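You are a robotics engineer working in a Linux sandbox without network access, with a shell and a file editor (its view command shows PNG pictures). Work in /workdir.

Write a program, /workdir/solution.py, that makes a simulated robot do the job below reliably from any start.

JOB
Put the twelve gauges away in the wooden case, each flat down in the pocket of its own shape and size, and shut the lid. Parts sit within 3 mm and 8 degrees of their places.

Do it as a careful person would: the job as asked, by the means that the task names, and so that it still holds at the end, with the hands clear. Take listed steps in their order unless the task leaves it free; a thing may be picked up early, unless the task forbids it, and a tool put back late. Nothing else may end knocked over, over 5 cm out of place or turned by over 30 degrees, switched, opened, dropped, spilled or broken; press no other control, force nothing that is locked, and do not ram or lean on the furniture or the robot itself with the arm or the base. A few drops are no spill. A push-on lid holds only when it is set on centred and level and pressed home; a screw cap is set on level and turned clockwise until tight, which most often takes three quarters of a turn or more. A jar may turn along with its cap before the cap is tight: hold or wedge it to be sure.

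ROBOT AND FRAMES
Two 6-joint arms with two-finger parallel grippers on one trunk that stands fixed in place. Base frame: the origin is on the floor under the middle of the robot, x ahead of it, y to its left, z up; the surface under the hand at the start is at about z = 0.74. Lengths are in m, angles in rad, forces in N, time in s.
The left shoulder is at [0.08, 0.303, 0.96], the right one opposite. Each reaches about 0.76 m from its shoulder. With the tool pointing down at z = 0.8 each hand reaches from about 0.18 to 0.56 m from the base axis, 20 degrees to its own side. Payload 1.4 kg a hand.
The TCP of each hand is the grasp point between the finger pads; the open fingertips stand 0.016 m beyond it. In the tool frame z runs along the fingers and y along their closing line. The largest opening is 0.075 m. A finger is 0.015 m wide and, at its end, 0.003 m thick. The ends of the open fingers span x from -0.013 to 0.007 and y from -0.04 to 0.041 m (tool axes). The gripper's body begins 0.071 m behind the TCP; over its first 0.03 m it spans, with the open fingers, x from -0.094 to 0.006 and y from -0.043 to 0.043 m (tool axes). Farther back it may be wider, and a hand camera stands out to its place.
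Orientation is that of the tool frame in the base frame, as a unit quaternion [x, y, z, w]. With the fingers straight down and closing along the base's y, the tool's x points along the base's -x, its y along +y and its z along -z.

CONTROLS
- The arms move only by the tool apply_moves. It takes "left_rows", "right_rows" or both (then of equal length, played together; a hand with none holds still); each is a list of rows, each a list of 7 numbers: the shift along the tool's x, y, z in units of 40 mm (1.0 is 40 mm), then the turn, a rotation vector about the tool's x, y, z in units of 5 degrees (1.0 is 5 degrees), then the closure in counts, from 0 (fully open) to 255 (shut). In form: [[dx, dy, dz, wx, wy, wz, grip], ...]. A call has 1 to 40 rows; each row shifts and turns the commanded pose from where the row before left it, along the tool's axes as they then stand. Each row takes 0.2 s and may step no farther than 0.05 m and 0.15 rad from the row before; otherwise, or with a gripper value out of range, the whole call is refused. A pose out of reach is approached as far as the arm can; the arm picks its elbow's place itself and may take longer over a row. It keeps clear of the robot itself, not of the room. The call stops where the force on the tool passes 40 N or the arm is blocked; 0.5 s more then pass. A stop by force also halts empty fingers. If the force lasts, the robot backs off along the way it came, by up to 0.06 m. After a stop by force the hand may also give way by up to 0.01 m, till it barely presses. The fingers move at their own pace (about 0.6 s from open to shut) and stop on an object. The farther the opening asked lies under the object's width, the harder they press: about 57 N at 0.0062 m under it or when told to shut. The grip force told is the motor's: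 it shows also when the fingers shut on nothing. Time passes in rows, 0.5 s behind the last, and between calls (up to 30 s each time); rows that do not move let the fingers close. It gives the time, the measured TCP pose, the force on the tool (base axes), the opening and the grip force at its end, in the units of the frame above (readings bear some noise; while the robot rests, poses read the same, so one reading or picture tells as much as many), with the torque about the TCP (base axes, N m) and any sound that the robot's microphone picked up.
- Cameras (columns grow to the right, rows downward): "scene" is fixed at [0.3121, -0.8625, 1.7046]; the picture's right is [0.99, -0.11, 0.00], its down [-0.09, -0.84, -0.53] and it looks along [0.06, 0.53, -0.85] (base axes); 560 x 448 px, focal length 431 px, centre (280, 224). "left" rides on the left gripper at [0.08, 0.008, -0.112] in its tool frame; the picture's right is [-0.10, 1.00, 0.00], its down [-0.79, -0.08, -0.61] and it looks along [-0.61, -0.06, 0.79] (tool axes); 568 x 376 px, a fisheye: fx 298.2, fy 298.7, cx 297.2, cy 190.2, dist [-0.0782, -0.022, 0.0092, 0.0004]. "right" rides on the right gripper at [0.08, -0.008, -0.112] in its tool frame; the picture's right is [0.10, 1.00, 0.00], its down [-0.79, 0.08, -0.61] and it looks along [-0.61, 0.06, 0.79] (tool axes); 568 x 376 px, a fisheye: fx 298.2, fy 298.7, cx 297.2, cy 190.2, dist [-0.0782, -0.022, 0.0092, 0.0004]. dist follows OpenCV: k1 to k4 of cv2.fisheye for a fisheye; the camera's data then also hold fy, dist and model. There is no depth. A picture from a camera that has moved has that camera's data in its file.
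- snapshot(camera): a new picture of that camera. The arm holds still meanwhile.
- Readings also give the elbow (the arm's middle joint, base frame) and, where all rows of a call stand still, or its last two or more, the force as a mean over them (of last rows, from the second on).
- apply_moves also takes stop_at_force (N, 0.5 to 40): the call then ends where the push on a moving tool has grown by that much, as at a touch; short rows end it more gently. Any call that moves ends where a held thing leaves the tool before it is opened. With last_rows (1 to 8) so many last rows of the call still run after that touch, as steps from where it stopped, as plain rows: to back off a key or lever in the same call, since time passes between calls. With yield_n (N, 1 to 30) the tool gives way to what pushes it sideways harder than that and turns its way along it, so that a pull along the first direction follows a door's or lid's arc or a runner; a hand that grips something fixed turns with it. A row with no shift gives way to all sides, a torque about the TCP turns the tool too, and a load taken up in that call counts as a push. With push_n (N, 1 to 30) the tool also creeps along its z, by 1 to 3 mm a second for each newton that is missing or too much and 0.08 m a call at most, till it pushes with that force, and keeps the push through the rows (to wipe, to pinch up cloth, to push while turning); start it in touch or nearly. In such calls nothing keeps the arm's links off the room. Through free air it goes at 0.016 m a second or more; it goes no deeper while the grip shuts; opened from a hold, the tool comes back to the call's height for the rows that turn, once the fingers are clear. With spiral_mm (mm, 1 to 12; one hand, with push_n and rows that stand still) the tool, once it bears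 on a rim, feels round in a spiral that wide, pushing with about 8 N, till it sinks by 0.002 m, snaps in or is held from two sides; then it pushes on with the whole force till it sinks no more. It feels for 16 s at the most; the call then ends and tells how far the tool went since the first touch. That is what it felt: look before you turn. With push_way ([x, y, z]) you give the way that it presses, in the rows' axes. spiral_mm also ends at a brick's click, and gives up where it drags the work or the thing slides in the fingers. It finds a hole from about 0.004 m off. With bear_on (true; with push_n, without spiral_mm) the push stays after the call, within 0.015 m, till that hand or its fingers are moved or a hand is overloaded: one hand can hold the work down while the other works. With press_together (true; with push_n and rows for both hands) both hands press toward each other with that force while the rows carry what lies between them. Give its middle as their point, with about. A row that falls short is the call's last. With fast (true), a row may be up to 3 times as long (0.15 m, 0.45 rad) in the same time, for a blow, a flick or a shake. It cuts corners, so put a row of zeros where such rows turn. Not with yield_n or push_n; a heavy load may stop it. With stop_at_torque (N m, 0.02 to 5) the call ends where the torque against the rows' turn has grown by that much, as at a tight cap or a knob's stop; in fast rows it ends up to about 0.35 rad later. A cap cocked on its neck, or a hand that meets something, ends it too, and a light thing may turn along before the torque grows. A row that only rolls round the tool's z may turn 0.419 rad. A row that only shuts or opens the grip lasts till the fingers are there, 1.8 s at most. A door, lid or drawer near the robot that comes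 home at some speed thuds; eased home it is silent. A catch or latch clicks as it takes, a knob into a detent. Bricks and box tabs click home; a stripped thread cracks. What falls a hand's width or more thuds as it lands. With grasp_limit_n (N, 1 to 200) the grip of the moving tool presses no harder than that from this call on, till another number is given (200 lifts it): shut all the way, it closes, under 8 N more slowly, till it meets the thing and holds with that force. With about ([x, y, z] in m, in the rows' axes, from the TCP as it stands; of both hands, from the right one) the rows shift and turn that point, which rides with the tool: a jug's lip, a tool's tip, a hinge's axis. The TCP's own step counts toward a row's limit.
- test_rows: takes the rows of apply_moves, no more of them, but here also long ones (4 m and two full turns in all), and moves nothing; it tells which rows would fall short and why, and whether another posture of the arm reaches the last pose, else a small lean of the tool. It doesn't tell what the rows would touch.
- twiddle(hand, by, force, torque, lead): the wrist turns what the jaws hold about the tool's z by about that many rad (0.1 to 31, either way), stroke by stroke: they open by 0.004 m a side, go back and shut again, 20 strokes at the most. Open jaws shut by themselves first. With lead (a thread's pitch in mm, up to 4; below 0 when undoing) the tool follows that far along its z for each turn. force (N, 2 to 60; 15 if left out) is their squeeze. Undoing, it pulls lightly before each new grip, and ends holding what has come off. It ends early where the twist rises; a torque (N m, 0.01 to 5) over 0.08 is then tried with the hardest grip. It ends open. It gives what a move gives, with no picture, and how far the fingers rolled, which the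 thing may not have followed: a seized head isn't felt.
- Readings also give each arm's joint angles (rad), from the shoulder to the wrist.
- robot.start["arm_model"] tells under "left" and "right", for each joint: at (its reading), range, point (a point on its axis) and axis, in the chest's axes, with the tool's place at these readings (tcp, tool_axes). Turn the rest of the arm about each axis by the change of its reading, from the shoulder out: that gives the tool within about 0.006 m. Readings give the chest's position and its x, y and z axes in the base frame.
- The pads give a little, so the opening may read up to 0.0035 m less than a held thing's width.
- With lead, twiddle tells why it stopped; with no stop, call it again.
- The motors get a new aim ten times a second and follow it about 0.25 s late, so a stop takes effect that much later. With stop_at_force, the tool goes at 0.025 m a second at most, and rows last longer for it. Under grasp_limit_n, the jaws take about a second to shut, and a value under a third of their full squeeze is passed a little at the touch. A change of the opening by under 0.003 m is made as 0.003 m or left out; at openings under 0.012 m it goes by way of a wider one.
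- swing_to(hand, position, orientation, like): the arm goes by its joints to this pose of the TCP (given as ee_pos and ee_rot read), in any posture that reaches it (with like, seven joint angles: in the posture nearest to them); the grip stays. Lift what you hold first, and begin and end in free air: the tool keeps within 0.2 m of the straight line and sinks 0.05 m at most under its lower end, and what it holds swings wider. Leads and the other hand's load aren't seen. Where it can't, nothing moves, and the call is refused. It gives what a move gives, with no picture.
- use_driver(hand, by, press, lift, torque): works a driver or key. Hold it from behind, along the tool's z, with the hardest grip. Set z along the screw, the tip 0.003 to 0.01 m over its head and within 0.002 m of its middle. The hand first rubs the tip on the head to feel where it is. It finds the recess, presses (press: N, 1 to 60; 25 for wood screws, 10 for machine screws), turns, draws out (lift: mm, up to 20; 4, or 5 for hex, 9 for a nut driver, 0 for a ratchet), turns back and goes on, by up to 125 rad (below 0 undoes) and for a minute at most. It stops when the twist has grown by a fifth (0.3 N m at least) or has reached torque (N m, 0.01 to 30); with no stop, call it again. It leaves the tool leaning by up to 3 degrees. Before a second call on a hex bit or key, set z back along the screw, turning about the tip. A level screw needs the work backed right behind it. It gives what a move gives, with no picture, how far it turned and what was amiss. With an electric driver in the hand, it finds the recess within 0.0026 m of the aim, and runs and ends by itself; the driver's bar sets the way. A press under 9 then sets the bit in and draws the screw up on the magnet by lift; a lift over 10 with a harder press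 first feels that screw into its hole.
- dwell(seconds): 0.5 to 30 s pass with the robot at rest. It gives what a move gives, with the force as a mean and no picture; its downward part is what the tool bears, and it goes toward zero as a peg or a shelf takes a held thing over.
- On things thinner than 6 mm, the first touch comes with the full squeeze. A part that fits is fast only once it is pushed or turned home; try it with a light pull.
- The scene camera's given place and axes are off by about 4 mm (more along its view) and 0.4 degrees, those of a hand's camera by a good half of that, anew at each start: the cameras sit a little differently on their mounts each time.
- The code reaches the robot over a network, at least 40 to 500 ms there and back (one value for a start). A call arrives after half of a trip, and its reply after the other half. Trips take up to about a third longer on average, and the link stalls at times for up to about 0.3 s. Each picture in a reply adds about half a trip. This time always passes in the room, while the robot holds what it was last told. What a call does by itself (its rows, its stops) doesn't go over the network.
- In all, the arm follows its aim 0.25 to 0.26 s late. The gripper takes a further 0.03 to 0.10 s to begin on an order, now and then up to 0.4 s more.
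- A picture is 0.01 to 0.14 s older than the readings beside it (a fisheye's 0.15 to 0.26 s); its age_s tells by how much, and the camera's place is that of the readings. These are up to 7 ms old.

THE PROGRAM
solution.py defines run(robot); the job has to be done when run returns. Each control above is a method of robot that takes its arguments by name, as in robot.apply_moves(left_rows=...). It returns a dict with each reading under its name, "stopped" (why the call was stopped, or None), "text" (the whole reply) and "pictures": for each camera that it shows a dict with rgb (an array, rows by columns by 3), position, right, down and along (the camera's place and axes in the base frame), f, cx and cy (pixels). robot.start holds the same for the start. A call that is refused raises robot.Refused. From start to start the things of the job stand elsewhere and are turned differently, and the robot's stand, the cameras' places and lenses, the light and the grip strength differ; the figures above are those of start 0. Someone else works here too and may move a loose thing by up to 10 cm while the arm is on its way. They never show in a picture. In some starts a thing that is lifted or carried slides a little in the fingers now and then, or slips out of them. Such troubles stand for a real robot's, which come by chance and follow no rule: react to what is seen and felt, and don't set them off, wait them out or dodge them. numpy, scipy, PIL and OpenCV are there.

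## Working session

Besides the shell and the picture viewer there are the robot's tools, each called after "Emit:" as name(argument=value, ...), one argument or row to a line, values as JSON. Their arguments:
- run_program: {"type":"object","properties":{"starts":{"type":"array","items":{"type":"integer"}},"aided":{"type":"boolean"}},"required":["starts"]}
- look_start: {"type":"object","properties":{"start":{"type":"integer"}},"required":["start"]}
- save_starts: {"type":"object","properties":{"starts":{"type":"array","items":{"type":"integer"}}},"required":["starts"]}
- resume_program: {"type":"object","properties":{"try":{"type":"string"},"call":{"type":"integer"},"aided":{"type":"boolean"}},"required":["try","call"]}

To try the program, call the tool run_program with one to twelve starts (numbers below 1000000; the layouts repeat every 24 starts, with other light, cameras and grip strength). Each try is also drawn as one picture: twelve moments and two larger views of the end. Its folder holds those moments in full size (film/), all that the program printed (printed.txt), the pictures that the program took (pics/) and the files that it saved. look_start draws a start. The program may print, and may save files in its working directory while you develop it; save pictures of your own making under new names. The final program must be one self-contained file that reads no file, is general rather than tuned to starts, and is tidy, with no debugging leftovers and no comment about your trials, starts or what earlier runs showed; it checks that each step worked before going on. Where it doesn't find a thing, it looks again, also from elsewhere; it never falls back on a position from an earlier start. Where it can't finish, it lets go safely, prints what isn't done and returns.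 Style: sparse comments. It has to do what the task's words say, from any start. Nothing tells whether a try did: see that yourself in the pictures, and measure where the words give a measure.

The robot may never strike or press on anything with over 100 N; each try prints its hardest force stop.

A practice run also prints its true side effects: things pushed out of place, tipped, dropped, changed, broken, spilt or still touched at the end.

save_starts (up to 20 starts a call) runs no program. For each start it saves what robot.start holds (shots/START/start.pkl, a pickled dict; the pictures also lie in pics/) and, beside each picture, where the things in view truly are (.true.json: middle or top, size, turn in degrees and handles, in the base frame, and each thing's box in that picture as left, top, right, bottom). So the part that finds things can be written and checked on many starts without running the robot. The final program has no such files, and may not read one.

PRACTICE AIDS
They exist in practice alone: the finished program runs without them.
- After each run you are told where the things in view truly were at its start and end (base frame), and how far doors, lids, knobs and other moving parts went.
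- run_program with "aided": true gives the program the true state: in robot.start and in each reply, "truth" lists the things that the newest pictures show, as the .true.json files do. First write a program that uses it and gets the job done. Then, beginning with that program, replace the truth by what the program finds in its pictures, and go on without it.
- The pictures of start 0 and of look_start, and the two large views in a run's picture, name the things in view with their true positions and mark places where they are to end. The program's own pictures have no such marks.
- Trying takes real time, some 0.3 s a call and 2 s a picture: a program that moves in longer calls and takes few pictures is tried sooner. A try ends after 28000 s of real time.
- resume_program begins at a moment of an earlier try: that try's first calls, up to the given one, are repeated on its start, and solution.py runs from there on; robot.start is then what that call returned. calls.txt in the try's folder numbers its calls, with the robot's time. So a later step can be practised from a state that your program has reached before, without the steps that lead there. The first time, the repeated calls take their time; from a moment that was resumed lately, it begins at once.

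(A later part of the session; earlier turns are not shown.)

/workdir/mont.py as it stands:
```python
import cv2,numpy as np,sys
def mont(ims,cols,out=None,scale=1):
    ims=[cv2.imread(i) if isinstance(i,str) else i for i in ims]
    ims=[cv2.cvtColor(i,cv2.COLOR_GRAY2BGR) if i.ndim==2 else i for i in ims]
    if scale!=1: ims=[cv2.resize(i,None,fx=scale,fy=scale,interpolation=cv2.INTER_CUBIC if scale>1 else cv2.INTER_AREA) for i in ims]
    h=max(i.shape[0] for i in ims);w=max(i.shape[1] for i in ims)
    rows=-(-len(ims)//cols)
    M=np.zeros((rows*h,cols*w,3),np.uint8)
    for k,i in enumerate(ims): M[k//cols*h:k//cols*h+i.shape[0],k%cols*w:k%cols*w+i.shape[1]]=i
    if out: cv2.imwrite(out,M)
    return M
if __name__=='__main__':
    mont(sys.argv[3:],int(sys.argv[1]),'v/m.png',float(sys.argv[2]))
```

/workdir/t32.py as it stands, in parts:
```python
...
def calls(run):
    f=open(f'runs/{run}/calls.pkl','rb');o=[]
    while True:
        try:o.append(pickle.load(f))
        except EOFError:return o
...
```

Emit:
run_program(
  starts=[72,73,74,75,76,77,78,79,80,81,82,83],
  aided=false,
)

```text
start 72: the program ran to its end; ended at 1197 s after 487 calls; force stops 0; side effects: none; picture: runs/018_start72/film.png
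truly, at the start (base frame, m): gauge case middle [0.395, -0.385, 0.756], turned 161.0 degrees; long gauge block middle [0.415, -0.064, 0.752], turned -124.0 degrees; medium gauge block middle [0.12, -0.607, 0.752], turned 128.0 degrees; short gauge block middle [0.56, 0.006, 0.752], turned -168.0 degrees; vee block middle [0.108, -0.5, 0.754], turned -165.0 degrees; large ring gauge middle [0.198, -0.547, 0.752], turned -127.0 degrees; medium ring gauge middle [0.524, -0.091, 0.752], turned -133.0 degrees; small ring gauge middle [0.245, -0.63, 0.752], turned -146.0 degrees; hexagon gauge middle [0.48, -0.003, 0.752], turned 150.0 degrees; angle gauge middle [0.309, -0.696, 0.752], turned -56.0 degrees; large master sphere middle [0.708, -0.003, 0.761], turned -1.0 degrees; medium master sphere middle [0.51, -0.138, 0.757], turned -14.0 degrees; small master sphere middle [0.738, -0.181, 0.754], turned -3.0 degrees; gauge case lid middle [0.34, -0.547, 0.863], turned to 112.0 degrees (shut 0.0, open 112.0)
truly, at the end (base frame, m): gauge case middle [0.394, -0.385, 0.756], turned 161.0 degrees; long gauge block middle [0.519, -0.356, 0.772], turned -19.0 degrees; medium gauge block middle [0.436, -0.328, 0.772], turned 161.0 degrees; short gauge block middle [0.374, -0.306, 0.772], turned 161.0 degrees; vee block middle [0.304, -0.288, 0.774], turned -18.0 degrees; large ring gauge middle [0.502, -0.416, 0.772], turned -147.0 degrees; medium ring gauge middle [0.42, -0.388, 0.772], turned 104.0 degrees; small ring gauge middle [0.353, -0.366, 0.772], turned -119.0 degrees; hexagon gauge middle [0.284, -0.348, 0.772], turned -138.0 degrees; angle gauge middle [0.263, -0.41, 0.772], turned 161.0 degrees; large master sphere middle [0.48, -0.485, 0.78], turned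 -31.0 degrees; medium master sphere middle [0.408, -0.461, 0.778], turned -30.0 degrees; small master sphere middle [0.337, -0.438, 0.776], turned -87.0 degrees; gauge case lid middle [0.395, -0.385, 0.798], turned to -0.0 degrees (shut 0.0, open 112.0)
truly, parts that move: gauge case lid turns from 0 (shut) to 112 (open) degrees: 112 at the start, -0 to 112 on the way, -0 at the end
All twelve gauges are in their pockets and the lid is shut.

start 73: the program ran to its end; ended at 1005 s after 436 calls; force stops 0; side effects: none; picture: runs/018_start73/film.png
truly, at the start (base frame, m): gauge case middle [0.462, 0.073, 0.756], turned -90.0 degrees; long gauge block middle [0.311, 0.181, 0.752], turned 41.0 degrees; medium gauge block middle [0.563, -0.139, 0.752], turned -25.0 degrees; short gauge block middle [0.509, 0.52, 0.752], turned 86.0 degrees; vee block middle [0.389, -0.206, 0.754], turned -105.0 degrees; large ring gauge middle [0.455, -0.334, 0.752], turned -34.0 degrees; medium ring gauge middle [0.372, 0.332, 0.752], turned -133.0 degrees; small ring gauge middle [0.364, -0.376, 0.752], turned -15.0 degrees; hexagon gauge middle [0.507, 0.286, 0.752], turned -163.0 degrees; angle gauge middle [0.33, -0.161, 0.752], turned -67.0 degrees; large master sphere middle [0.345, 0.479, 0.761], turned -143.0 degrees; medium master sphere middle [0.657, 0.231, 0.766], turned -83.0 degrees; small master sphere middle [0.487, 0.37, 0.754], turned 88.0 degrees; sphere rest middle [0.642, 0.291, 0.746], turned -76.0 degrees; gauge case lid middle [0.633, 0.072, 0.863], turned to 112.0 degrees (shut 0.0, open 112.0)
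truly, at the end (base frame, m): gauge case middle [0.462, 0.073, 0.756], turned -90.0 degrees; long gauge block middle [0.395, 0.182, 0.772], turned -90.0 degrees; medium gauge block middle [0.394, 0.095, 0.772], turned -90.0 degrees; short gauge block middle [0.393, 0.028, 0.772], turned -90.0 degrees; vee block middle [0.397, -0.043, 0.774], turned -91.0 degrees; large ring gauge middle [0.457, 0.185, 0.772], turned 9.0 degrees; medium ring gauge middle [0.458, 0.099, 0.772], turned 136.0 degrees; small ring gauge middle [0.457, 0.027, 0.772], turned -60.0 degrees; hexagon gauge middle [0.461, -0.044, 0.772], turned -150.0 degrees; angle gauge middle [0.527, -0.044, 0.772], turned -90.0 degrees; large master sphere middle [0.53, 0.185, 0.78], turned 81.0 degrees; medium master sphere middle [0.531, 0.109, 0.778], turned -158.0 degrees; small master sphere middle [0.531, 0.036, 0.776], turned -47.0 degrees; gauge case lid middle [0.462, 0.073, 0.798], turned to -0.0 degrees (shut 0.0, open 112.0)
truly, parts that move: gauge case lid turns from 0 (shut) to 112 (open) degrees: 112 at the start, 0 to 112 on the way, -0 at the end
All twelve gauges are in their pockets and the lid is shut.

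start 74: the program ran to its end; ended at 2006 s after 796 calls; force stops 0; side effects: none; picture: runs/018_start74/film.png
truly, at the start (base frame, m): gauge case middle [0.575, -0.075, 0.756], turned -171.0 degrees; long gauge block middle [0.326, -0.007, 0.752], turned 119.0 degrees; medium gauge block middle [0.394, -0.381, 0.752], turned 61.0 degrees; short gauge block middle [0.365, 0.097, 0.752], turned 157.0 degrees; vee block middle [0.365, -0.259, 0.754], turned -147.0 degrees; large ring gauge middle [0.483, -0.266, 0.752], turned -101.0 degrees; medium ring gauge middle [0.314, 0.315, 0.752], turned 52.0 degrees; small ring gauge middle [0.451, -0.557, 0.752], turned 95.0 degrees; hexagon gauge middle [0.278, 0.212, 0.752], turned 106.0 degrees; angle gauge middle [0.324, -0.09, 0.752], turned 75.0 degrees; large master sphere middle [0.558, 0.322, 0.761], turned 140.0 degrees; medium master sphere middle [0.42, 0.377, 0.757], turned 36.0 degrees; small master sphere middle [0.665, 0.114, 0.754], turned 130.0 degrees; sphere rest middle [0.48, 0.216, 0.746], turned -90.0 degrees; gauge case lid middle [0.6, -0.244, 0.863], turned to 112.0 degrees (shut 0.0, open 112.0)
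truly, at the end (base frame, m): gauge case middle [0.57, -0.076, 0.756], turned -173.0 degrees; long gauge block middle [0.669, 0.005, 0.772], turned 7.0 degrees; medium gauge block middle [0.584, -0.006, 0.772], turned 7.0 degrees; short gauge block middle [0.517, -0.014, 0.772], turned -173.0 degrees; vee block middle [0.447, -0.027, 0.774], turned 7.0 degrees; large ring gauge middle [0.68, -0.058, 0.772], turned -115.0 degrees; medium ring gauge middle [0.596, -0.068, 0.772], turned -31.0 degrees; small ring gauge middle [0.524, -0.077, 0.772], turned -180.0 degrees; hexagon gauge middle [0.455, -0.09, 0.772], turned -114.0 degrees; angle gauge middle [0.462, -0.155, 0.772], turned -173.0 degrees; large master sphere middle [0.69, -0.13, 0.78], turned 41.0 degrees; medium master sphere middle [0.613, -0.139, 0.778], turned -50.0 degrees; small master sphere middle [0.544, -0.149, 0.776], turned 119.0 degrees; sphere rest middle [0.48, 0.216, 0.746], turned -90.0 degrees
truly, parts that move: gauge case lid turns from 0 (shut) to 112 (open) degrees: 112 at the start, -0 to 112 on the way, -0 at the end
All twelve gauges are in their pockets and the lid is shut.

start 75: the program ran to its end; ended at 1133 s after 507 calls; force stops 0; side effects: none; picture: runs/018_start75/film.png
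truly, at the start (base frame, m): gauge case middle [0.352, -0.049, 0.756], turned -89.0 degrees; long gauge block middle [0.59, 0.149, 0.752], turned 25.0 degrees; medium gauge block middle [0.37, -0.3, 0.752], turned 118.0 degrees; short gauge block middle [0.404, 0.297, 0.752], turned -103.0 degrees; vee block middle [0.232, -0.315, 0.754], turned -23.0 degrees; large ring gauge middle [0.307, -0.45, 0.752], turned 23.0 degrees; medium ring gauge middle [0.245, 0.419, 0.752], turned -122.0 degrees; small ring gauge middle [0.405, -0.392, 0.752], turned 177.0 degrees; hexagon gauge middle [0.255, 0.233, 0.752], turned -79.0 degrees; angle gauge middle [0.533, -0.154, 0.752], turned -163.0 degrees; large master sphere middle [0.401, 0.207, 0.761], turned 21.0 degrees; medium master sphere middle [0.521, 0.08, 0.757], turned 104.0 degrees; small master sphere middle [0.522, 0.15, 0.754], turned 57.0 degrees; sphere rest middle [0.48, 0.266, 0.746], turned -90.0 degrees; gauge case lid middle [0.523, -0.047, 0.863], turned to 112.0 degrees (shut 0.0, open 112.0)
truly, at the end (base frame, m): gauge case middle [0.352, -0.049, 0.756], turned -89.0 degrees; long gauge block middle [0.283, 0.059, 0.772], turned -89.0 degrees; medium gauge block middle [0.284, -0.027, 0.772], turned -89.0 degrees; short gauge block middle [0.285, -0.094, 0.772], turned -89.0 degrees; vee block middle [0.29, -0.166, 0.774], turned 91.0 degrees; large ring gauge middle [0.346, 0.064, 0.772], turned 38.0 degrees; medium ring gauge middle [0.347, -0.022, 0.772], turned 87.0 degrees; small ring gauge middle [0.347, -0.095, 0.772], turned -124.0 degrees; hexagon gauge middle [0.354, -0.165, 0.772], turned 31.0 degrees; angle gauge middle [0.42, -0.163, 0.772], turned -89.0 degrees; large master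 sphere middle [0.419, 0.065, 0.78], turned -70.0 degrees; medium master sphere middle [0.419, -0.011, 0.778], turned 14.0 degrees; small master sphere middle [0.421, -0.085, 0.776], turned -166.0 degrees; sphere rest middle [0.48, 0.266, 0.746], turned -90.0 degrees; gauge case lid middle [0.352, -0.049, 0.798], turned to -0.0 degrees (shut 0.0, open 112.0)
truly, parts that move: gauge case lid turns from 0 (shut) to 112 (open) degrees: 112 at the start, -0 to 112 on the way, -0 at the end
All twelve gauges are in their pockets and the lid is shut.

start 76: the program ran to its end; ended at 1423 s after 643 calls; force stops 0; side effects: none; picture: runs/018_start76/film.png
truly, at the start (base frame, m): gauge case middle [0.547, -0.07, 0.756], turned 177.0 degrees; long gauge block middle [0.364, 0.267, 0.752], turned -45.0 degrees; medium gauge block middle [0.319, -0.096, 0.752], turned 10.0 degrees; short gauge block middle [0.469, 0.221, 0.752], turned -94.0 degrees; vee block middle [0.371, -0.353, 0.754], turned 35.0 degrees; large ring gauge middle [0.67, -0.278, 0.752], turned -140.0 degrees; medium ring gauge middle [0.316, 0.178, 0.752], turned -27.0 degrees; small ring gauge middle [0.461, -0.291, 0.752], turned -172.0 degrees; hexagon gauge middle [0.574, 0.19, 0.752], turned 164.0 degrees; angle gauge middle [0.549, -0.347, 0.752], turned -133.0 degrees; large master sphere middle [0.657, 0.148, 0.761], turned 65.0 degrees; medium master sphere middle [0.418, 0.45, 0.757], turned 179.0 degrees; small master sphere middle [0.423, 0.16, 0.754], turned -37.0 degrees; gauge case lid middle [0.538, -0.241, 0.863], turned to 112.0 degrees (shut 0.0, open 112.0); sphere rest middle [0.58, 0.316, 0.746], turned -90.0 degrees
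truly, at the end (base frame, m): gauge case middle [0.524, -0.074, 0.756], turned 165.0 degrees; long gauge block middle [0.647, -0.038, 0.772], turned -16.0 degrees; medium gauge block middle [0.564, -0.015, 0.772], turned 165.0 degrees; short gauge block middle [0.498, 0.003, 0.772], turned -15.0 degrees; vee block middle [0.43, 0.018, 0.774], turned 165.0 degrees; large ring gauge middle [0.633, -0.099, 0.772], turned -125.0 degrees; medium ring gauge middle [0.551, -0.077, 0.772], turned 152.0 degrees; small ring gauge middle [0.481, -0.058, 0.772], turned -79.0 degrees; hexagon gauge middle [0.412, -0.043, 0.772], turned 164.0 degrees; angle gauge middle [0.395, -0.108, 0.772], turned 165.0 degrees; large master sphere middle [0.614, -0.169, 0.78], turned 7.0 degrees; medium master sphere middle [0.542, -0.149, 0.778], turned 90.0 degrees; small master sphere middle [0.472, -0.132, 0.776], turned 5.0 degrees; sphere rest middle [0.58, 0.316, 0.746], turned -90.0 degrees
truly, parts that move: gauge case lid turns from 0 (shut) to 112 (open) degrees: 112 at the start, -0 to 112 on the way, -0 at the end
All twelve gauges are in their pockets and the lid is shut.

start 77: the program ran to its end; ended at 1875 s after 826 calls; force stops 0; side effects: none; picture: runs/018_start77/film.png
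truly, at the start (base frame, m): gauge case middle [0.569, 0.0, 0.756], turned -8.0 degrees; long gauge block middle [0.27, 0.262, 0.752], turned 102.0 degrees; medium gauge block middle [0.317, -0.305, 0.752], turned 84.0 degrees; short gauge block middle [0.375, 0.336, 0.752], turned 43.0 degrees; vee block middle [0.309, 0.048, 0.754], turned 21.0 degrees; large ring gauge middle [0.516, -0.223, 0.752], turned -56.0 degrees; medium ring gauge middle [0.308, 0.437, 0.752], turned -41.0 degrees; small ring gauge middle [0.539, -0.303, 0.752], turned 117.0 degrees; hexagon gauge middle [0.399, 0.194, 0.752], turned -93.0 degrees; angle gauge middle [0.292, -0.071, 0.752], turned 49.0 degrees; large master sphere middle [0.657, 0.24, 0.773], turned 123.0 degrees; medium master sphere middle [0.539, 0.423, 0.757], turned 91.0 degrees; small master sphere middle [0.551, 0.335, 0.754], turned 40.0 degrees; gauge case lid middle [0.594, 0.169, 0.863], turned to 112.0 degrees (shut 0.0, open 112.0); sphere rest middle [0.637, 0.236, 0.746], turned -82.0 degrees
truly, at the end (base frame, m): gauge case middle [0.571, 0.016, 0.756], turned -4.0 degrees; long gauge block middle [0.459, -0.044, 0.772], turned 175.0 degrees; medium gauge block middle [0.545, -0.05, 0.772], turned -4.0 degrees; short gauge block middle [0.612, -0.055, 0.772], turned -4.0 degrees; vee block middle [0.682, -0.057, 0.774], turned -4.0 degrees; large ring gauge middle [0.459, 0.02, 0.772], turned 165.0 degrees; medium ring gauge middle [0.545, 0.012, 0.772], turned 13.0 degrees; small ring gauge middle [0.617, 0.008, 0.772], turned 142.0 degrees; hexagon gauge middle [0.686, 0.007, 0.772], turned -124.0 degrees; angle gauge middle [0.611, -0.278, 0.766], turned 173.0 degrees; large master sphere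 middle [0.464, 0.093, 0.78], turned 137.0 degrees; medium master sphere middle [0.542, 0.086, 0.778], turned -43.0 degrees; small master sphere middle [0.613, 0.081, 0.776], turned -77.0 degrees
truly, parts that move: gauge case lid turns from 0 (shut) to 112 (open) degrees: 112 at the start, -0 to 112 on the way, -0 at the end
Not done: the angle gauge is not in its pocket

start 78: the program ran to its end; ended at 1053 s after 475 calls; force stops 0; side effects: none; picture: runs/018_start78/film.png
truly, at the start (base frame, m): gauge case middle [0.395, 0.063, 0.756], turned -99.0 degrees; long gauge block middle [0.42, 0.317, 0.752], turned 89.0 degrees; medium gauge block middle [0.45, -0.315, 0.752], turned 85.0 degrees; short gauge block middle [0.299, 0.558, 0.752], turned 132.0 degrees; vee block middle [0.251, -0.246, 0.754], turned -178.0 degrees; large ring gauge middle [0.575, -0.106, 0.752], turned 171.0 degrees; medium ring gauge middle [0.527, 0.497, 0.752], turned 4.0 degrees; small ring gauge middle [0.338, -0.297, 0.752], turned 28.0 degrees; hexagon gauge middle [0.283, 0.43, 0.752], turned -128.0 degrees; angle gauge middle [0.271, -0.172, 0.752], turned 41.0 degrees; large master sphere middle [0.349, 0.452, 0.761], turned 92.0 degrees; medium master sphere middle [0.43, 0.507, 0.757], turned 116.0 degrees; small master sphere middle [0.59, 0.374, 0.754], turned -64.0 degrees; sphere rest middle [0.48, 0.366, 0.746], turned -90.0 degrees
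truly, at the end (base frame, m): gauge case middle [0.395, 0.063, 0.756], turned -99.0 degrees; long gauge block middle [0.344, 0.18, 0.772], turned 82.0 degrees; medium gauge block middle [0.331, 0.095, 0.772], turned 81.0 degrees; short gauge block middle [0.321, 0.028, 0.772], turned 82.0 degrees; vee block middle [0.315, -0.043, 0.774], turned -99.0 degrees; large ring gauge middle [0.407, 0.175, 0.772], turned 133.0 degrees; medium ring gauge middle [0.395, 0.089, 0.772], turned 11.0 degrees; small ring gauge middle [0.383, 0.018, 0.772], turned 140.0 degrees; hexagon gauge middle [0.378, -0.052, 0.772], turned 82.0 degrees; angle gauge middle [0.444, -0.062, 0.772], turned -99.0 degrees; large master sphere middle [0.478, 0.164, 0.78], turned -51.0 degrees; medium master sphere middle [0.467, 0.089, 0.778], turned -27.0 degrees; small master sphere middle [0.458, 0.016, 0.776], turned -100.0 degrees; sphere rest middle [0.48, 0.366, 0.746], turned -90.0 degrees; gauge case lid middle [0.395, 0.063, 0.798], turned to -0.0 degrees (shut 0.0, open 112.0)
truly, parts that move: gauge case lid turns from 0 (shut) to 112 (open) degrees: 112 at the start, -0 to 112 on the way, -0 at the end
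All twelve gauges are in their pockets and the lid is shut.

start 79: the program ran to its end; ended at 892 s after 411 calls; force stops 0; side effects: none; picture: runs/018_start79/film.png
truly, at the start (base frame, m): gauge case middle [0.464, -0.075, 0.756], turned -100.0 degrees; long gauge block middle [0.325, 0.137, 0.752], turned -180.0 degrees; medium gauge block middle [0.518, -0.354, 0.752], turned -168.0 degrees; short gauge block middle [0.442, 0.382, 0.752], turned -101.0 degrees; vee block middle [0.262, -0.022, 0.754], turned 54.0 degrees; large ring gauge middle [0.401, -0.334, 0.752], turned 39.0 degrees; medium ring gauge middle [0.375, 0.253, 0.752], turned 41.0 degrees; small ring gauge middle [0.288, -0.414, 0.752], turned -58.0 degrees; hexagon gauge middle [0.297, 0.218, 0.752], turned 113.0 degrees; angle gauge middle [0.26, -0.232, 0.752], turned 19.0 degrees; large master sphere middle [0.369, 0.377, 0.761], turned 93.0 degrees; medium master sphere middle [0.224, 0.255, 0.757], turned -33.0 degrees; small master sphere middle [0.312, 0.333, 0.754], turned -107.0 degrees; sphere rest middle [0.48, 0.216, 0.746], turned -90.0 degrees; gauge case lid middle [0.632, -0.106, 0.863], turned to 112.0 degrees (shut 0.0, open 112.0)
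truly, at the end (base frame, m): gauge case middle [0.464, -0.075, 0.756], turned -100.0 degrees; long gauge block middle [0.417, 0.044, 0.772], turned -101.0 degrees; medium gauge block middle [0.401, -0.041, 0.772], turned -101.0 degrees; short gauge block middle [0.389, -0.106, 0.772], turned -101.0 degrees; vee block middle [0.38, -0.178, 0.774], turned 80.0 degrees; large ring gauge middle [0.479, 0.036, 0.772], turned -32.0 degrees; medium ring gauge middle [0.464, -0.048, 0.772], turned -90.0 degrees; small ring gauge middle [0.451, -0.119, 0.772], turned 37.0 degrees; hexagon gauge middle [0.443, -0.19, 0.772], turned 20.0 degrees; angle gauge middle [0.508, -0.201, 0.772], turned -101.0 degrees; large master sphere middle [0.551, 0.024, 0.78], turned -69.0 degrees; medium master sphere middle [0.537, -0.053, 0.778], turned 150.0 degrees; small master sphere middle [0.525, -0.122, 0.776], turned -143.0 degrees; sphere rest middle [0.48, 0.216, 0.746], turned -90.0 degrees; gauge case lid middle [0.463, -0.075, 0.798], turned to -0.0 degrees (shut 0.0, open 112.0)
truly, parts that move: gauge case lid turns from 0 (shut) to 112 (open) degrees: 112 at the start, -0 to 112 on the way, -0 at the end
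All twelve gauges are in their pockets and the lid is shut.

start 80: the program ran to its end; ended at 1212 s after 496 calls; force stops 0; side effects: none; picture: runs/018_start80/film.png
truly, at the start (base frame, m): gauge case middle [0.441, -0.091, 0.756], turned -171.0 degrees; long gauge block middle [0.65, 0.174, 0.752], turned 67.0 degrees; medium gauge block middle [0.451, -0.42, 0.752], turned 15.0 degrees; short gauge block middle [0.338, 0.274, 0.752], turned -168.0 degrees; vee block middle [0.665, -0.286, 0.754], turned 16.0 degrees; large ring gauge middle [0.467, -0.315, 0.752], turned 160.0 degrees; medium ring gauge middle [0.337, 0.211, 0.752], turned -163.0 degrees; small ring gauge middle [0.353, -0.322, 0.752], turned 29.0 degrees; hexagon gauge middle [0.653, 0.353, 0.752], turned -73.0 degrees; angle gauge middle [0.643, -0.37, 0.752], turned 22.0 degrees; large master sphere middle [0.453, 0.441, 0.761], turned -109.0 degrees; medium master sphere middle [0.272, 0.384, 0.757], turned -145.0 degrees; small master sphere middle [0.385, 0.367, 0.754], turned 91.0 degrees; gauge case lid middle [0.468, -0.26, 0.863], turned to 112.0 degrees (shut 0.0, open 112.0); sphere rest middle [0.53, 0.266, 0.746], turned -90.0 degrees
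truly, at the end (base frame, m): gauge case middle [0.441, -0.092, 0.756], turned -171.0 degrees; long gauge block middle [0.537, -0.007, 0.772], turned 8.0 degrees; medium gauge block middle [0.453, -0.021, 0.772], turned -171.0 degrees; short gauge block middle [0.386, -0.031, 0.772], turned -171.0 degrees; vee block middle [0.316, -0.046, 0.774], turned 9.0 degrees; large ring gauge middle [0.551, -0.07, 0.772], turned 110.0 degrees; medium ring gauge middle [0.467, -0.082, 0.772], turned 56.0 degrees; small ring gauge middle [0.395, -0.094, 0.772], turned -24.0 degrees; hexagon gauge middle [0.327, -0.11, 0.772], turned -171.0 degrees; angle gauge middle [0.337, -0.175, 0.772], turned -171.0 degrees; large master sphere middle [0.562, -0.141, 0.78], turned -145.0 degrees; medium master sphere middle [0.487, -0.152, 0.778], turned 138.0 degrees; small master sphere middle [0.416, -0.165, 0.776], turned 146.0 degrees; sphere rest middle [0.53, 0.266, 0.746], turned -90.0 degrees; gauge case lid middle [0.441, -0.091, 0.798], turned to -0.0 degrees (shut 0.0, open 112.0)
truly, parts that move: gauge case lid turns from 0 (shut) to 112 (open) degrees: 112 at the start, -0 to 112 on the way, -0 at the end
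All twelve gauges are in their pockets and the lid is shut.

start 81: the program ran to its end; ended at 915 s after 426 calls; force stops 0; side effects: none; picture: runs/018_start81/film.png
truly, at the start (base frame, m): gauge case middle [0.49, -0.124, 0.756], turned -104.0 degrees; long gauge block middle [0.239, 0.025, 0.752], turned 116.0 degrees; medium gauge block middle [0.196, -0.256, 0.752], turned -78.0 degrees; short gauge block middle [0.177, 0.17, 0.752], turned 96.0 degrees; vee block middle [0.213, -0.052, 0.754], turned -146.0 degrees; large ring gauge middle [0.266, -0.541, 0.752], turned -71.0 degrees; medium ring gauge middle [0.243, 0.19, 0.752], turned -110.0 degrees; small ring gauge middle [0.24, -0.437, 0.752], turned 29.0 degrees; hexagon gauge middle [0.55, 0.162, 0.752], turned 130.0 degrees; angle gauge middle [0.394, -0.424, 0.752], turned -7.0 degrees; large master sphere middle [0.341, 0.197, 0.761], turned -41.0 degrees; medium master sphere middle [0.503, 0.267, 0.757], turned 136.0 degrees; small master sphere middle [0.225, 0.295, 0.754], turned 17.0 degrees; sphere rest middle [0.43, 0.216, 0.746], turned -90.0 degrees; gauge case lid middle [0.656, -0.167, 0.863], turned to 112.0 degrees (shut 0.0, open 112.0)
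truly, at the end (base frame, m): gauge case middle [0.49, -0.124, 0.756], turned -104.0 degrees; long gauge block middle [0.451, -0.002, 0.772], turned -105.0 degrees; medium gauge block middle [0.43, -0.085, 0.772], turned 76.0 degrees; short gauge block middle [0.413, -0.15, 0.772], turned -105.0 degrees; vee block middle [0.399, -0.221, 0.774], turned -104.0 degrees; large ring gauge middle [0.513, -0.014, 0.772], turned -100.0 degrees; medium ring gauge middle [0.492, -0.098, 0.772], turned 26.0 degrees; small ring gauge middle [0.473, -0.167, 0.772], turned 135.0 degrees; hexagon gauge middle [0.461, -0.237, 0.772], turned 135.0 degrees; angle gauge middle [0.526, -0.252, 0.772], turned -105.0 degrees; large master sphere middle [0.583, -0.031, 0.78], turned -62.0 degrees; medium master sphere middle [0.566, -0.105, 0.778], turned 80.0 degrees; small master sphere middle [0.548, -0.176, 0.776], turned -12.0 degrees; sphere rest middle [0.43, 0.216, 0.746], turned -90.0 degrees; gauge case lid middle [0.489, -0.124, 0.798], turned to -0.0 degrees (shut 0.0, open 112.0)
truly, parts that move: gauge case lid turns from 0 (shut) to 112 (open) degrees: 112 at the start, -0 to 112 on the way, -0 at the end
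All twelve gauges are in their pockets and the lid is shut.

start 82: the program ran to its end; ended at 894 s after 367 calls; force stops 0; side effects: none; picture: runs/018_start82/film.png
truly, at the start (base frame, m): gauge case middle [0.338, 0.145, 0.756], turned -85.0 degrees; long gauge block middle [0.554, 0.467, 0.752], turned 94.0 degrees; medium gauge block middle [0.463, -0.112, 0.752], turned -159.0 degrees; short gauge block middle [0.326, 0.616, 0.752], turned 169.0 degrees; vee block middle [0.327, -0.107, 0.754], turned 47.0 degrees; large ring gauge middle [0.235, -0.109, 0.752], turned 39.0 degrees; medium ring gauge middle [0.207, 0.367, 0.752], turned -124.0 degrees; small ring gauge middle [0.35, -0.208, 0.752], turned 127.0 degrees; hexagon gauge middle [0.192, 0.554, 0.752], turned -25.0 degrees; angle gauge middle [0.465, -0.267, 0.752], turned -84.0 degrees; large master sphere middle [0.308, 0.464, 0.761], turned -160.0 degrees; medium master sphere middle [0.482, 0.595, 0.757], turned 71.0 degrees; small master sphere middle [0.622, 0.302, 0.754], turned 154.0 degrees; sphere rest middle [0.43, 0.466, 0.746], turned -90.0 degrees; gauge case lid middle [0.508, 0.161, 0.863], turned to 112.0 degrees (shut 0.0, open 112.0)
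truly, at the end (base frame, m): gauge case middle [0.338, 0.145, 0.756], turned -85.0 degrees; long gauge block middle [0.259, 0.246, 0.772], turned 96.0 degrees; medium gauge block middle [0.268, 0.16, 0.772], turned -85.0 degrees; short gauge block middle [0.274, 0.094, 0.772], turned 96.0 degrees; vee block middle [0.285, 0.023, 0.774], turned 95.0 degrees; large ring gauge middle [0.321, 0.256, 0.772], turned -20.0 degrees; medium ring gauge middle [0.33, 0.17, 0.772], turned -179.0 degrees; small ring gauge middle [0.337, 0.098, 0.772], turned -108.0 degrees; hexagon gauge middle [0.348, 0.03, 0.772], turned -145.0 degrees; angle gauge middle [0.414, 0.034, 0.772], turned -84.0 degrees; large master sphere middle [0.394, 0.264, 0.78], turned 70.0 degrees; medium master sphere middle [0.402, 0.188, 0.778], turned -56.0 degrees; small master sphere middle [0.409, 0.115, 0.776], turned 106.0 degrees; gauge case lid middle [0.337, 0.145, 0.798], turned to -0.0 degrees (shut 0.0, open 112.0); sphere rest middle [0.43, 0.466, 0.746], turned -90.0 degrees
truly, parts that move: gauge case lid turns from 0 (shut) to 112 (open) degrees: 112 at the start, -0 to 112 on the way, -0 at the end
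All twelve gauges are in their pockets and the lid is shut.

start 83: the program ran to its end; ended at 1302 s after 576 calls; force stops 1, the hardest at 40 N; side effects: none; picture: runs/018_start83/film.png
truly, at the start (base frame, m): gauge case middle [0.381, -0.102, 0.756], turned -83.0 degrees; long gauge block middle [0.289, 0.244, 0.752], turned 114.0 degrees; medium gauge block middle [0.348, -0.336, 0.752], turned 51.0 degrees; short gauge block middle [0.408, 0.12, 0.752], turned -175.0 degrees; vee block middle [0.404, -0.443, 0.754], turned 32.0 degrees; large ring gauge middle [0.672, -0.369, 0.752], turned -88.0 degrees; medium ring gauge middle [0.416, 0.233, 0.752], turned 53.0 degrees; small ring gauge middle [0.582, -0.152, 0.752], turned 16.0 degrees; hexagon gauge middle [0.636, 0.286, 0.752], turned 178.0 degrees; angle gauge middle [0.274, -0.393, 0.752], turned -93.0 degrees; large master sphere middle [0.294, 0.128, 0.761], turned -74.0 degrees; medium master sphere middle [0.616, 0.034, 0.757], turned -153.0 degrees; small master sphere middle [0.476, 0.338, 0.754], turned -72.0 degrees; sphere rest middle [0.53, 0.216, 0.746], turned -90.0 degrees; gauge case lid middle [0.551, -0.082, 0.863], turned to 112.0 degrees (shut 0.0, open 112.0)
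truly, at the end (base frame, m): gauge case middle [0.381, -0.102, 0.756], turned -83.0 degrees; long gauge block middle [0.301, -0.003, 0.772], turned 97.0 degrees; medium gauge block middle [0.31, -0.087, 0.772], turned 97.0 degrees; short gauge block middle [0.318, -0.154, 0.772], turned 97.0 degrees; vee block middle [0.331, -0.224, 0.774], turned 96.0 degrees; large ring gauge middle [0.362, 0.009, 0.772], turned 104.0 degrees; medium ring gauge middle [0.374, -0.077, 0.772], turned -61.0 degrees; small ring gauge middle [0.382, -0.148, 0.772], turned 163.0 degrees; hexagon gauge middle [0.395, -0.217, 0.772], turned 156.0 degrees; angle gauge middle [0.461, -0.208, 0.772], turned -83.0 degrees; large master sphere middle [0.434, 0.018, 0.78], turned -127.0 degrees; medium master sphere middle [0.444, -0.057, 0.778], turned 113.0 degrees; small master sphere middle [0.454, -0.13, 0.776], turned -131.0 degrees; gauge case lid middle [0.38, -0.102, 0.798], turned to -0.0 degrees (shut 0.0, open 112.0); sphere rest middle [0.53, 0.216, 0.746], turned -90.0 degrees
truly, parts that move: gauge case lid turns from 0 (shut) to 112 (open) degrees: 112 at the start, -0 to 112 on the way, -0 at the end
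All twelve gauges are in their pockets and the lid is shut.
```

```bash
cd /workdir; ls runs/018_start77 runs/018_start77/pics | head -20; ls runs/018_start77/pics | wc -l; head -5 runs/018_start77/calls.txt | cut -c1-200; grep -i "stop\|thud\|left the" runs/018_start*/calls.txt | cut -c1-200 | head -50
```

```text
runs/018_start77:
calls.txt
film
film.png
pics
printed.txt
solution.py

runs/018_start77/pics:
000_left.json
000_left.png
000_right.json
000_right.png
000_scene.json
000_scene.png
006_scene.json
006_scene.png
010_left.json
010_left.png
017_right.json
388
1 1.0 s swing_to
2 1.9 s swing_to
3 11.6 s apply_moves
4 13.9 s apply_moves
5 14.1 s snapshot
```

View /workdir/runs/018_start77/film.png

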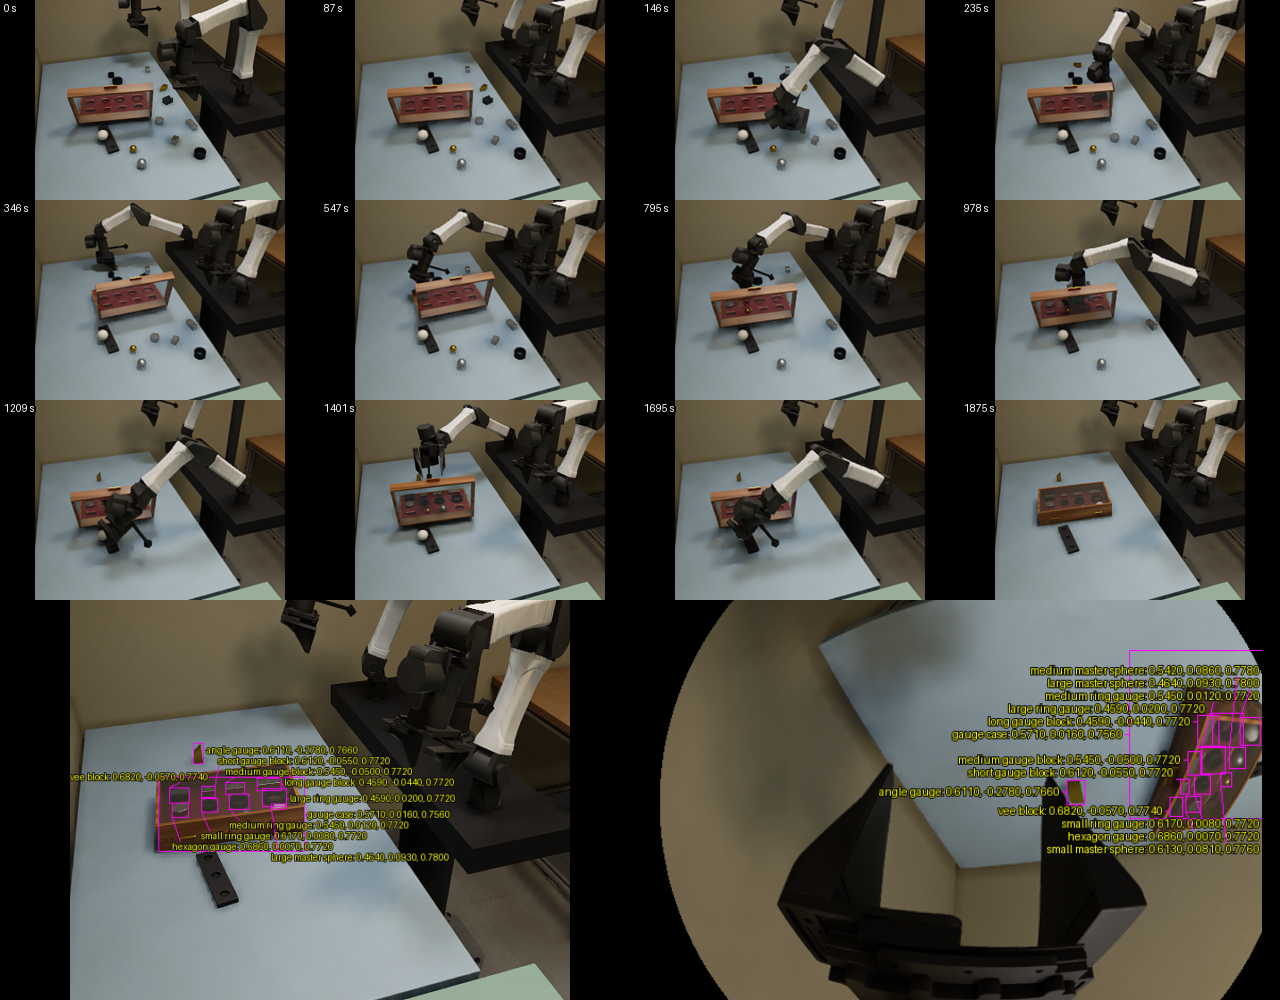

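```bash
cd /workdir && cat > pv.py <<'E'
"""pv.py run t0 t1 [cam] [step]: the program's pictures between two times"""
import sys,glob,cv2,os
from mont import mont
run,a,b=sys.argv[1],float(sys.argv[2]),float(sys.argv[3]);cam=sys.argv[4] if len(sys.argv)>4 else '';step=int(sys.argv[5]) if len(sys.argv)>5 else 1
T={int(l.split()[0]):float(l.split()[1]) for l in open(f'runs/{run}/calls.txt')}
ims=[]
for f in sorted(glob.glob(f'runs/{run}/pics/*{cam}.png')):
    k=int(os.path.basename(f).split('_')[0]);t=T.get(k-1,0)
    if a<=t<=b:
        im=cv2.resize(cv2.imread(f),(300,200),interpolation=cv2.INTER_AREA);cv2.putText(im,'%s %.0f'%(os.path.basename(f)[:-4],t),(4,14),0,.45,(0,255,255));ims.append(im)
ims=ims[::step];print(len(ims));mont(ims,6,'v/m.png')
E
python3 pv.py 018_start77 310 620 right
```

```text
22
```

View /workdir/v/m.png

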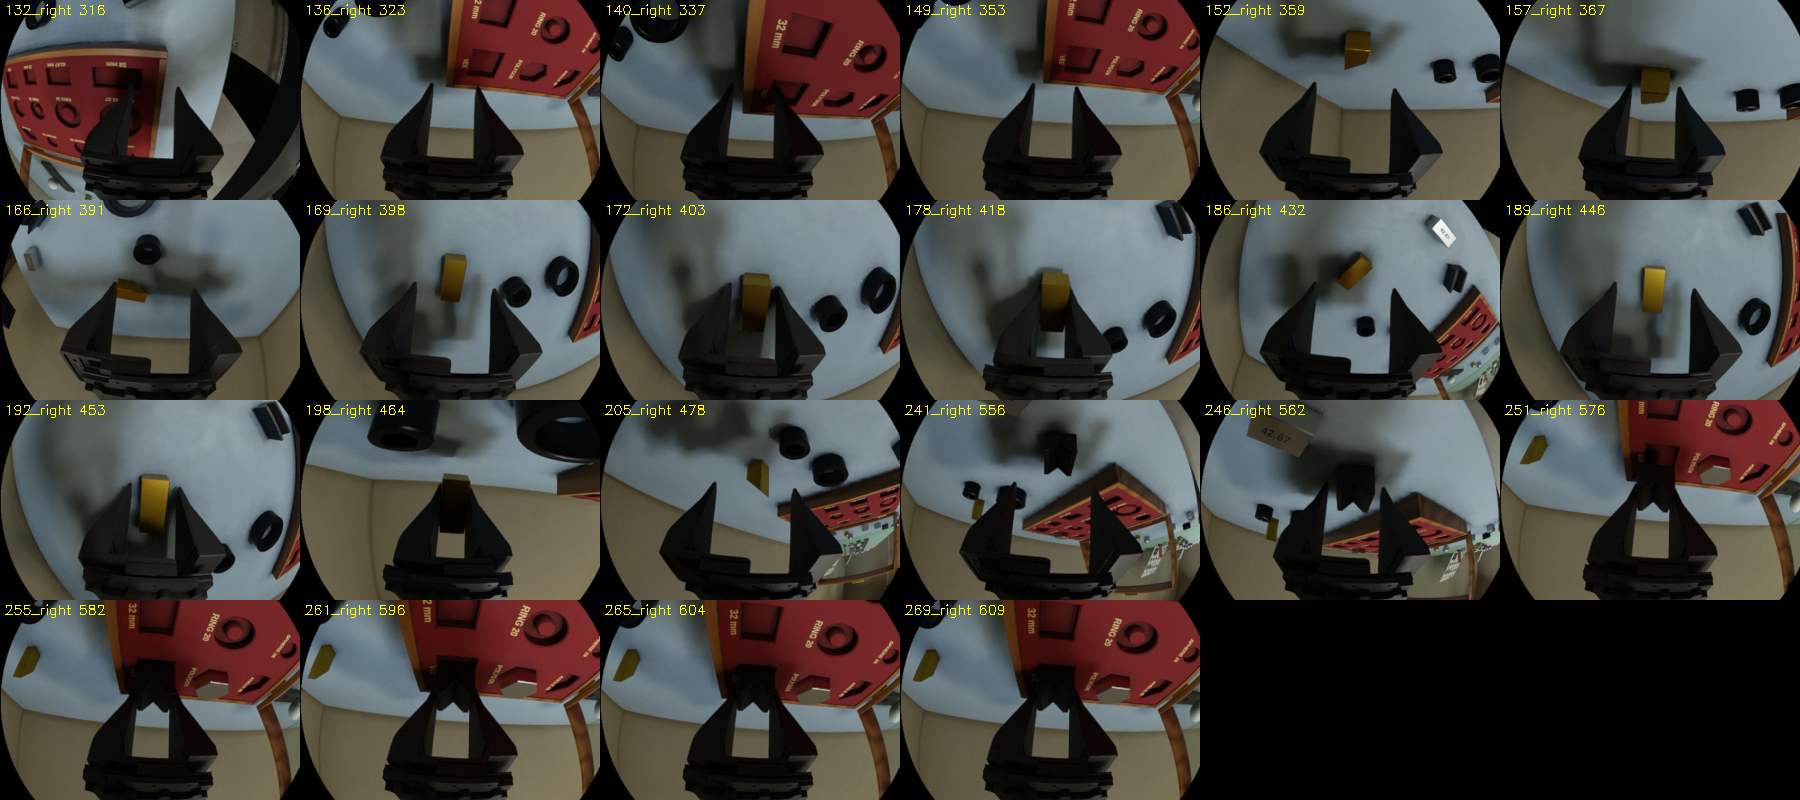

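```bash
cd /workdir && grep -n "def attitudes" -A22 src/d_vision2.py; grep -n "angle gauge" -B12 -A8 src/a_geometry.py; python3 pv.py 018_start77 900 1900 right
```

```text
90:def attitudes(gauge, leaning):
91-    """Ways in which a dropped gauge may lie, with its lowest point at height zero."""
92-    faces = [np.eye(4), rot(1, -np.pi / 2), rot(0, np.pi / 2), rot(0, np.pi), rot(0, -np.pi / 2)]
93-    count = 5 if gauge.turns == 1 else {"ball": 1, "vee": 4}.get(gauge.shape, 2)
94-    periods = [2 * np.pi / gauge.turns] + [np.pi * (1 + (count > 2))] * 4
95-    poses = np.vstack([rot(2, np.arange(0, period, 0.17)) @ face for face, period in zip(faces[:count], periods)])
96-    if leaning and count > 1:
97-        heading, lean, yaw = RANDOM.uniform((0, 0.15, 0), (2 * np.pi, 0.8, 2 * np.pi), (40 + 240 // gauge.turns, 3)).T
98-        poses = np.vstack([poses, rot(2, heading) @ rot(0, lean) @ rot(2, yaw)])
99-    return up(-carry(poses, gauge_hull(gauge))[..., 2].min(1)) @ poses
100-
101-
102-def edge_directions(picture, pixels):
103-    """The main directions, on the table, of the edges through some pixels."""
104-    bearing = picture.edges[2][pixels[:, 1], pixels[:, 0]]
105-    along = picture.ground(pixels + np.c_[-np.sin(bearing), np.cos(bearing)], TABLE) - picture.ground(pixels, TABLE)
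106-    angles = np.radians(np.arange(180))
107-    votes = np.exp(-(wrap(np.arctan2(along[:, 1], along[:, 0]) - angles[:, None], np.pi) / 0.1) ** 2).sum(1)
108-    peaks = votes * (votes >= np.roll(votes, 1)) * (votes > np.roll(votes, -1))
109-    return angles[np.argsort(-peaks)[:3]]
110-
111-
112-def likely_yaws(gauge, directions):
185-
186-
187-WEDGE = np.array([[-0.026, -0.012], [0.026, -0.012], [0.002, 0.012], [-0.026, 0.012]])
188-GAUGES = (
189-    block("long", 0.058, (-0.108, -0.068)),
190-    block("medium", 0.04267, (-0.022, -0.068)),
191-    block("short", 0.032, (0.045, -0.068)),
192-    Gauge("vee block", "vee", "black", rectangle(0.044, 0.032), 0.028, (0.116, -0.064), 2),
193-    ring("large", 0.058, 0.04267, (-0.112, -0.005)),
194-    ring("medium", 0.047, 0.030, (-0.026, -0.005)),
195-    ring("small", 0.036, 0.020, (0.046, -0.005)),
196-    Gauge("hexagon gauge", "prism", "steel", polygon(0.02078, 6, np.pi / 6), 0.024, (0.116, 0.0), 6),
197:    Gauge("angle gauge", "prism", "brass", WEDGE, 0.024, (0.116, 0.066), 1, balance=-0.007),
198-    ball("large", "white", 0.04267, (-0.112, 0.068)),
199-    ball("medium", "steel", 0.035, (-0.036, 0.068)),
200-    ball("small", "brass", 0.028, (0.036, 0.068)),
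201-)
202-REST = Gauge("sphere rest", "prism", "black", rectangle(0.17, 0.044), 0.012, None, 2)
30
```

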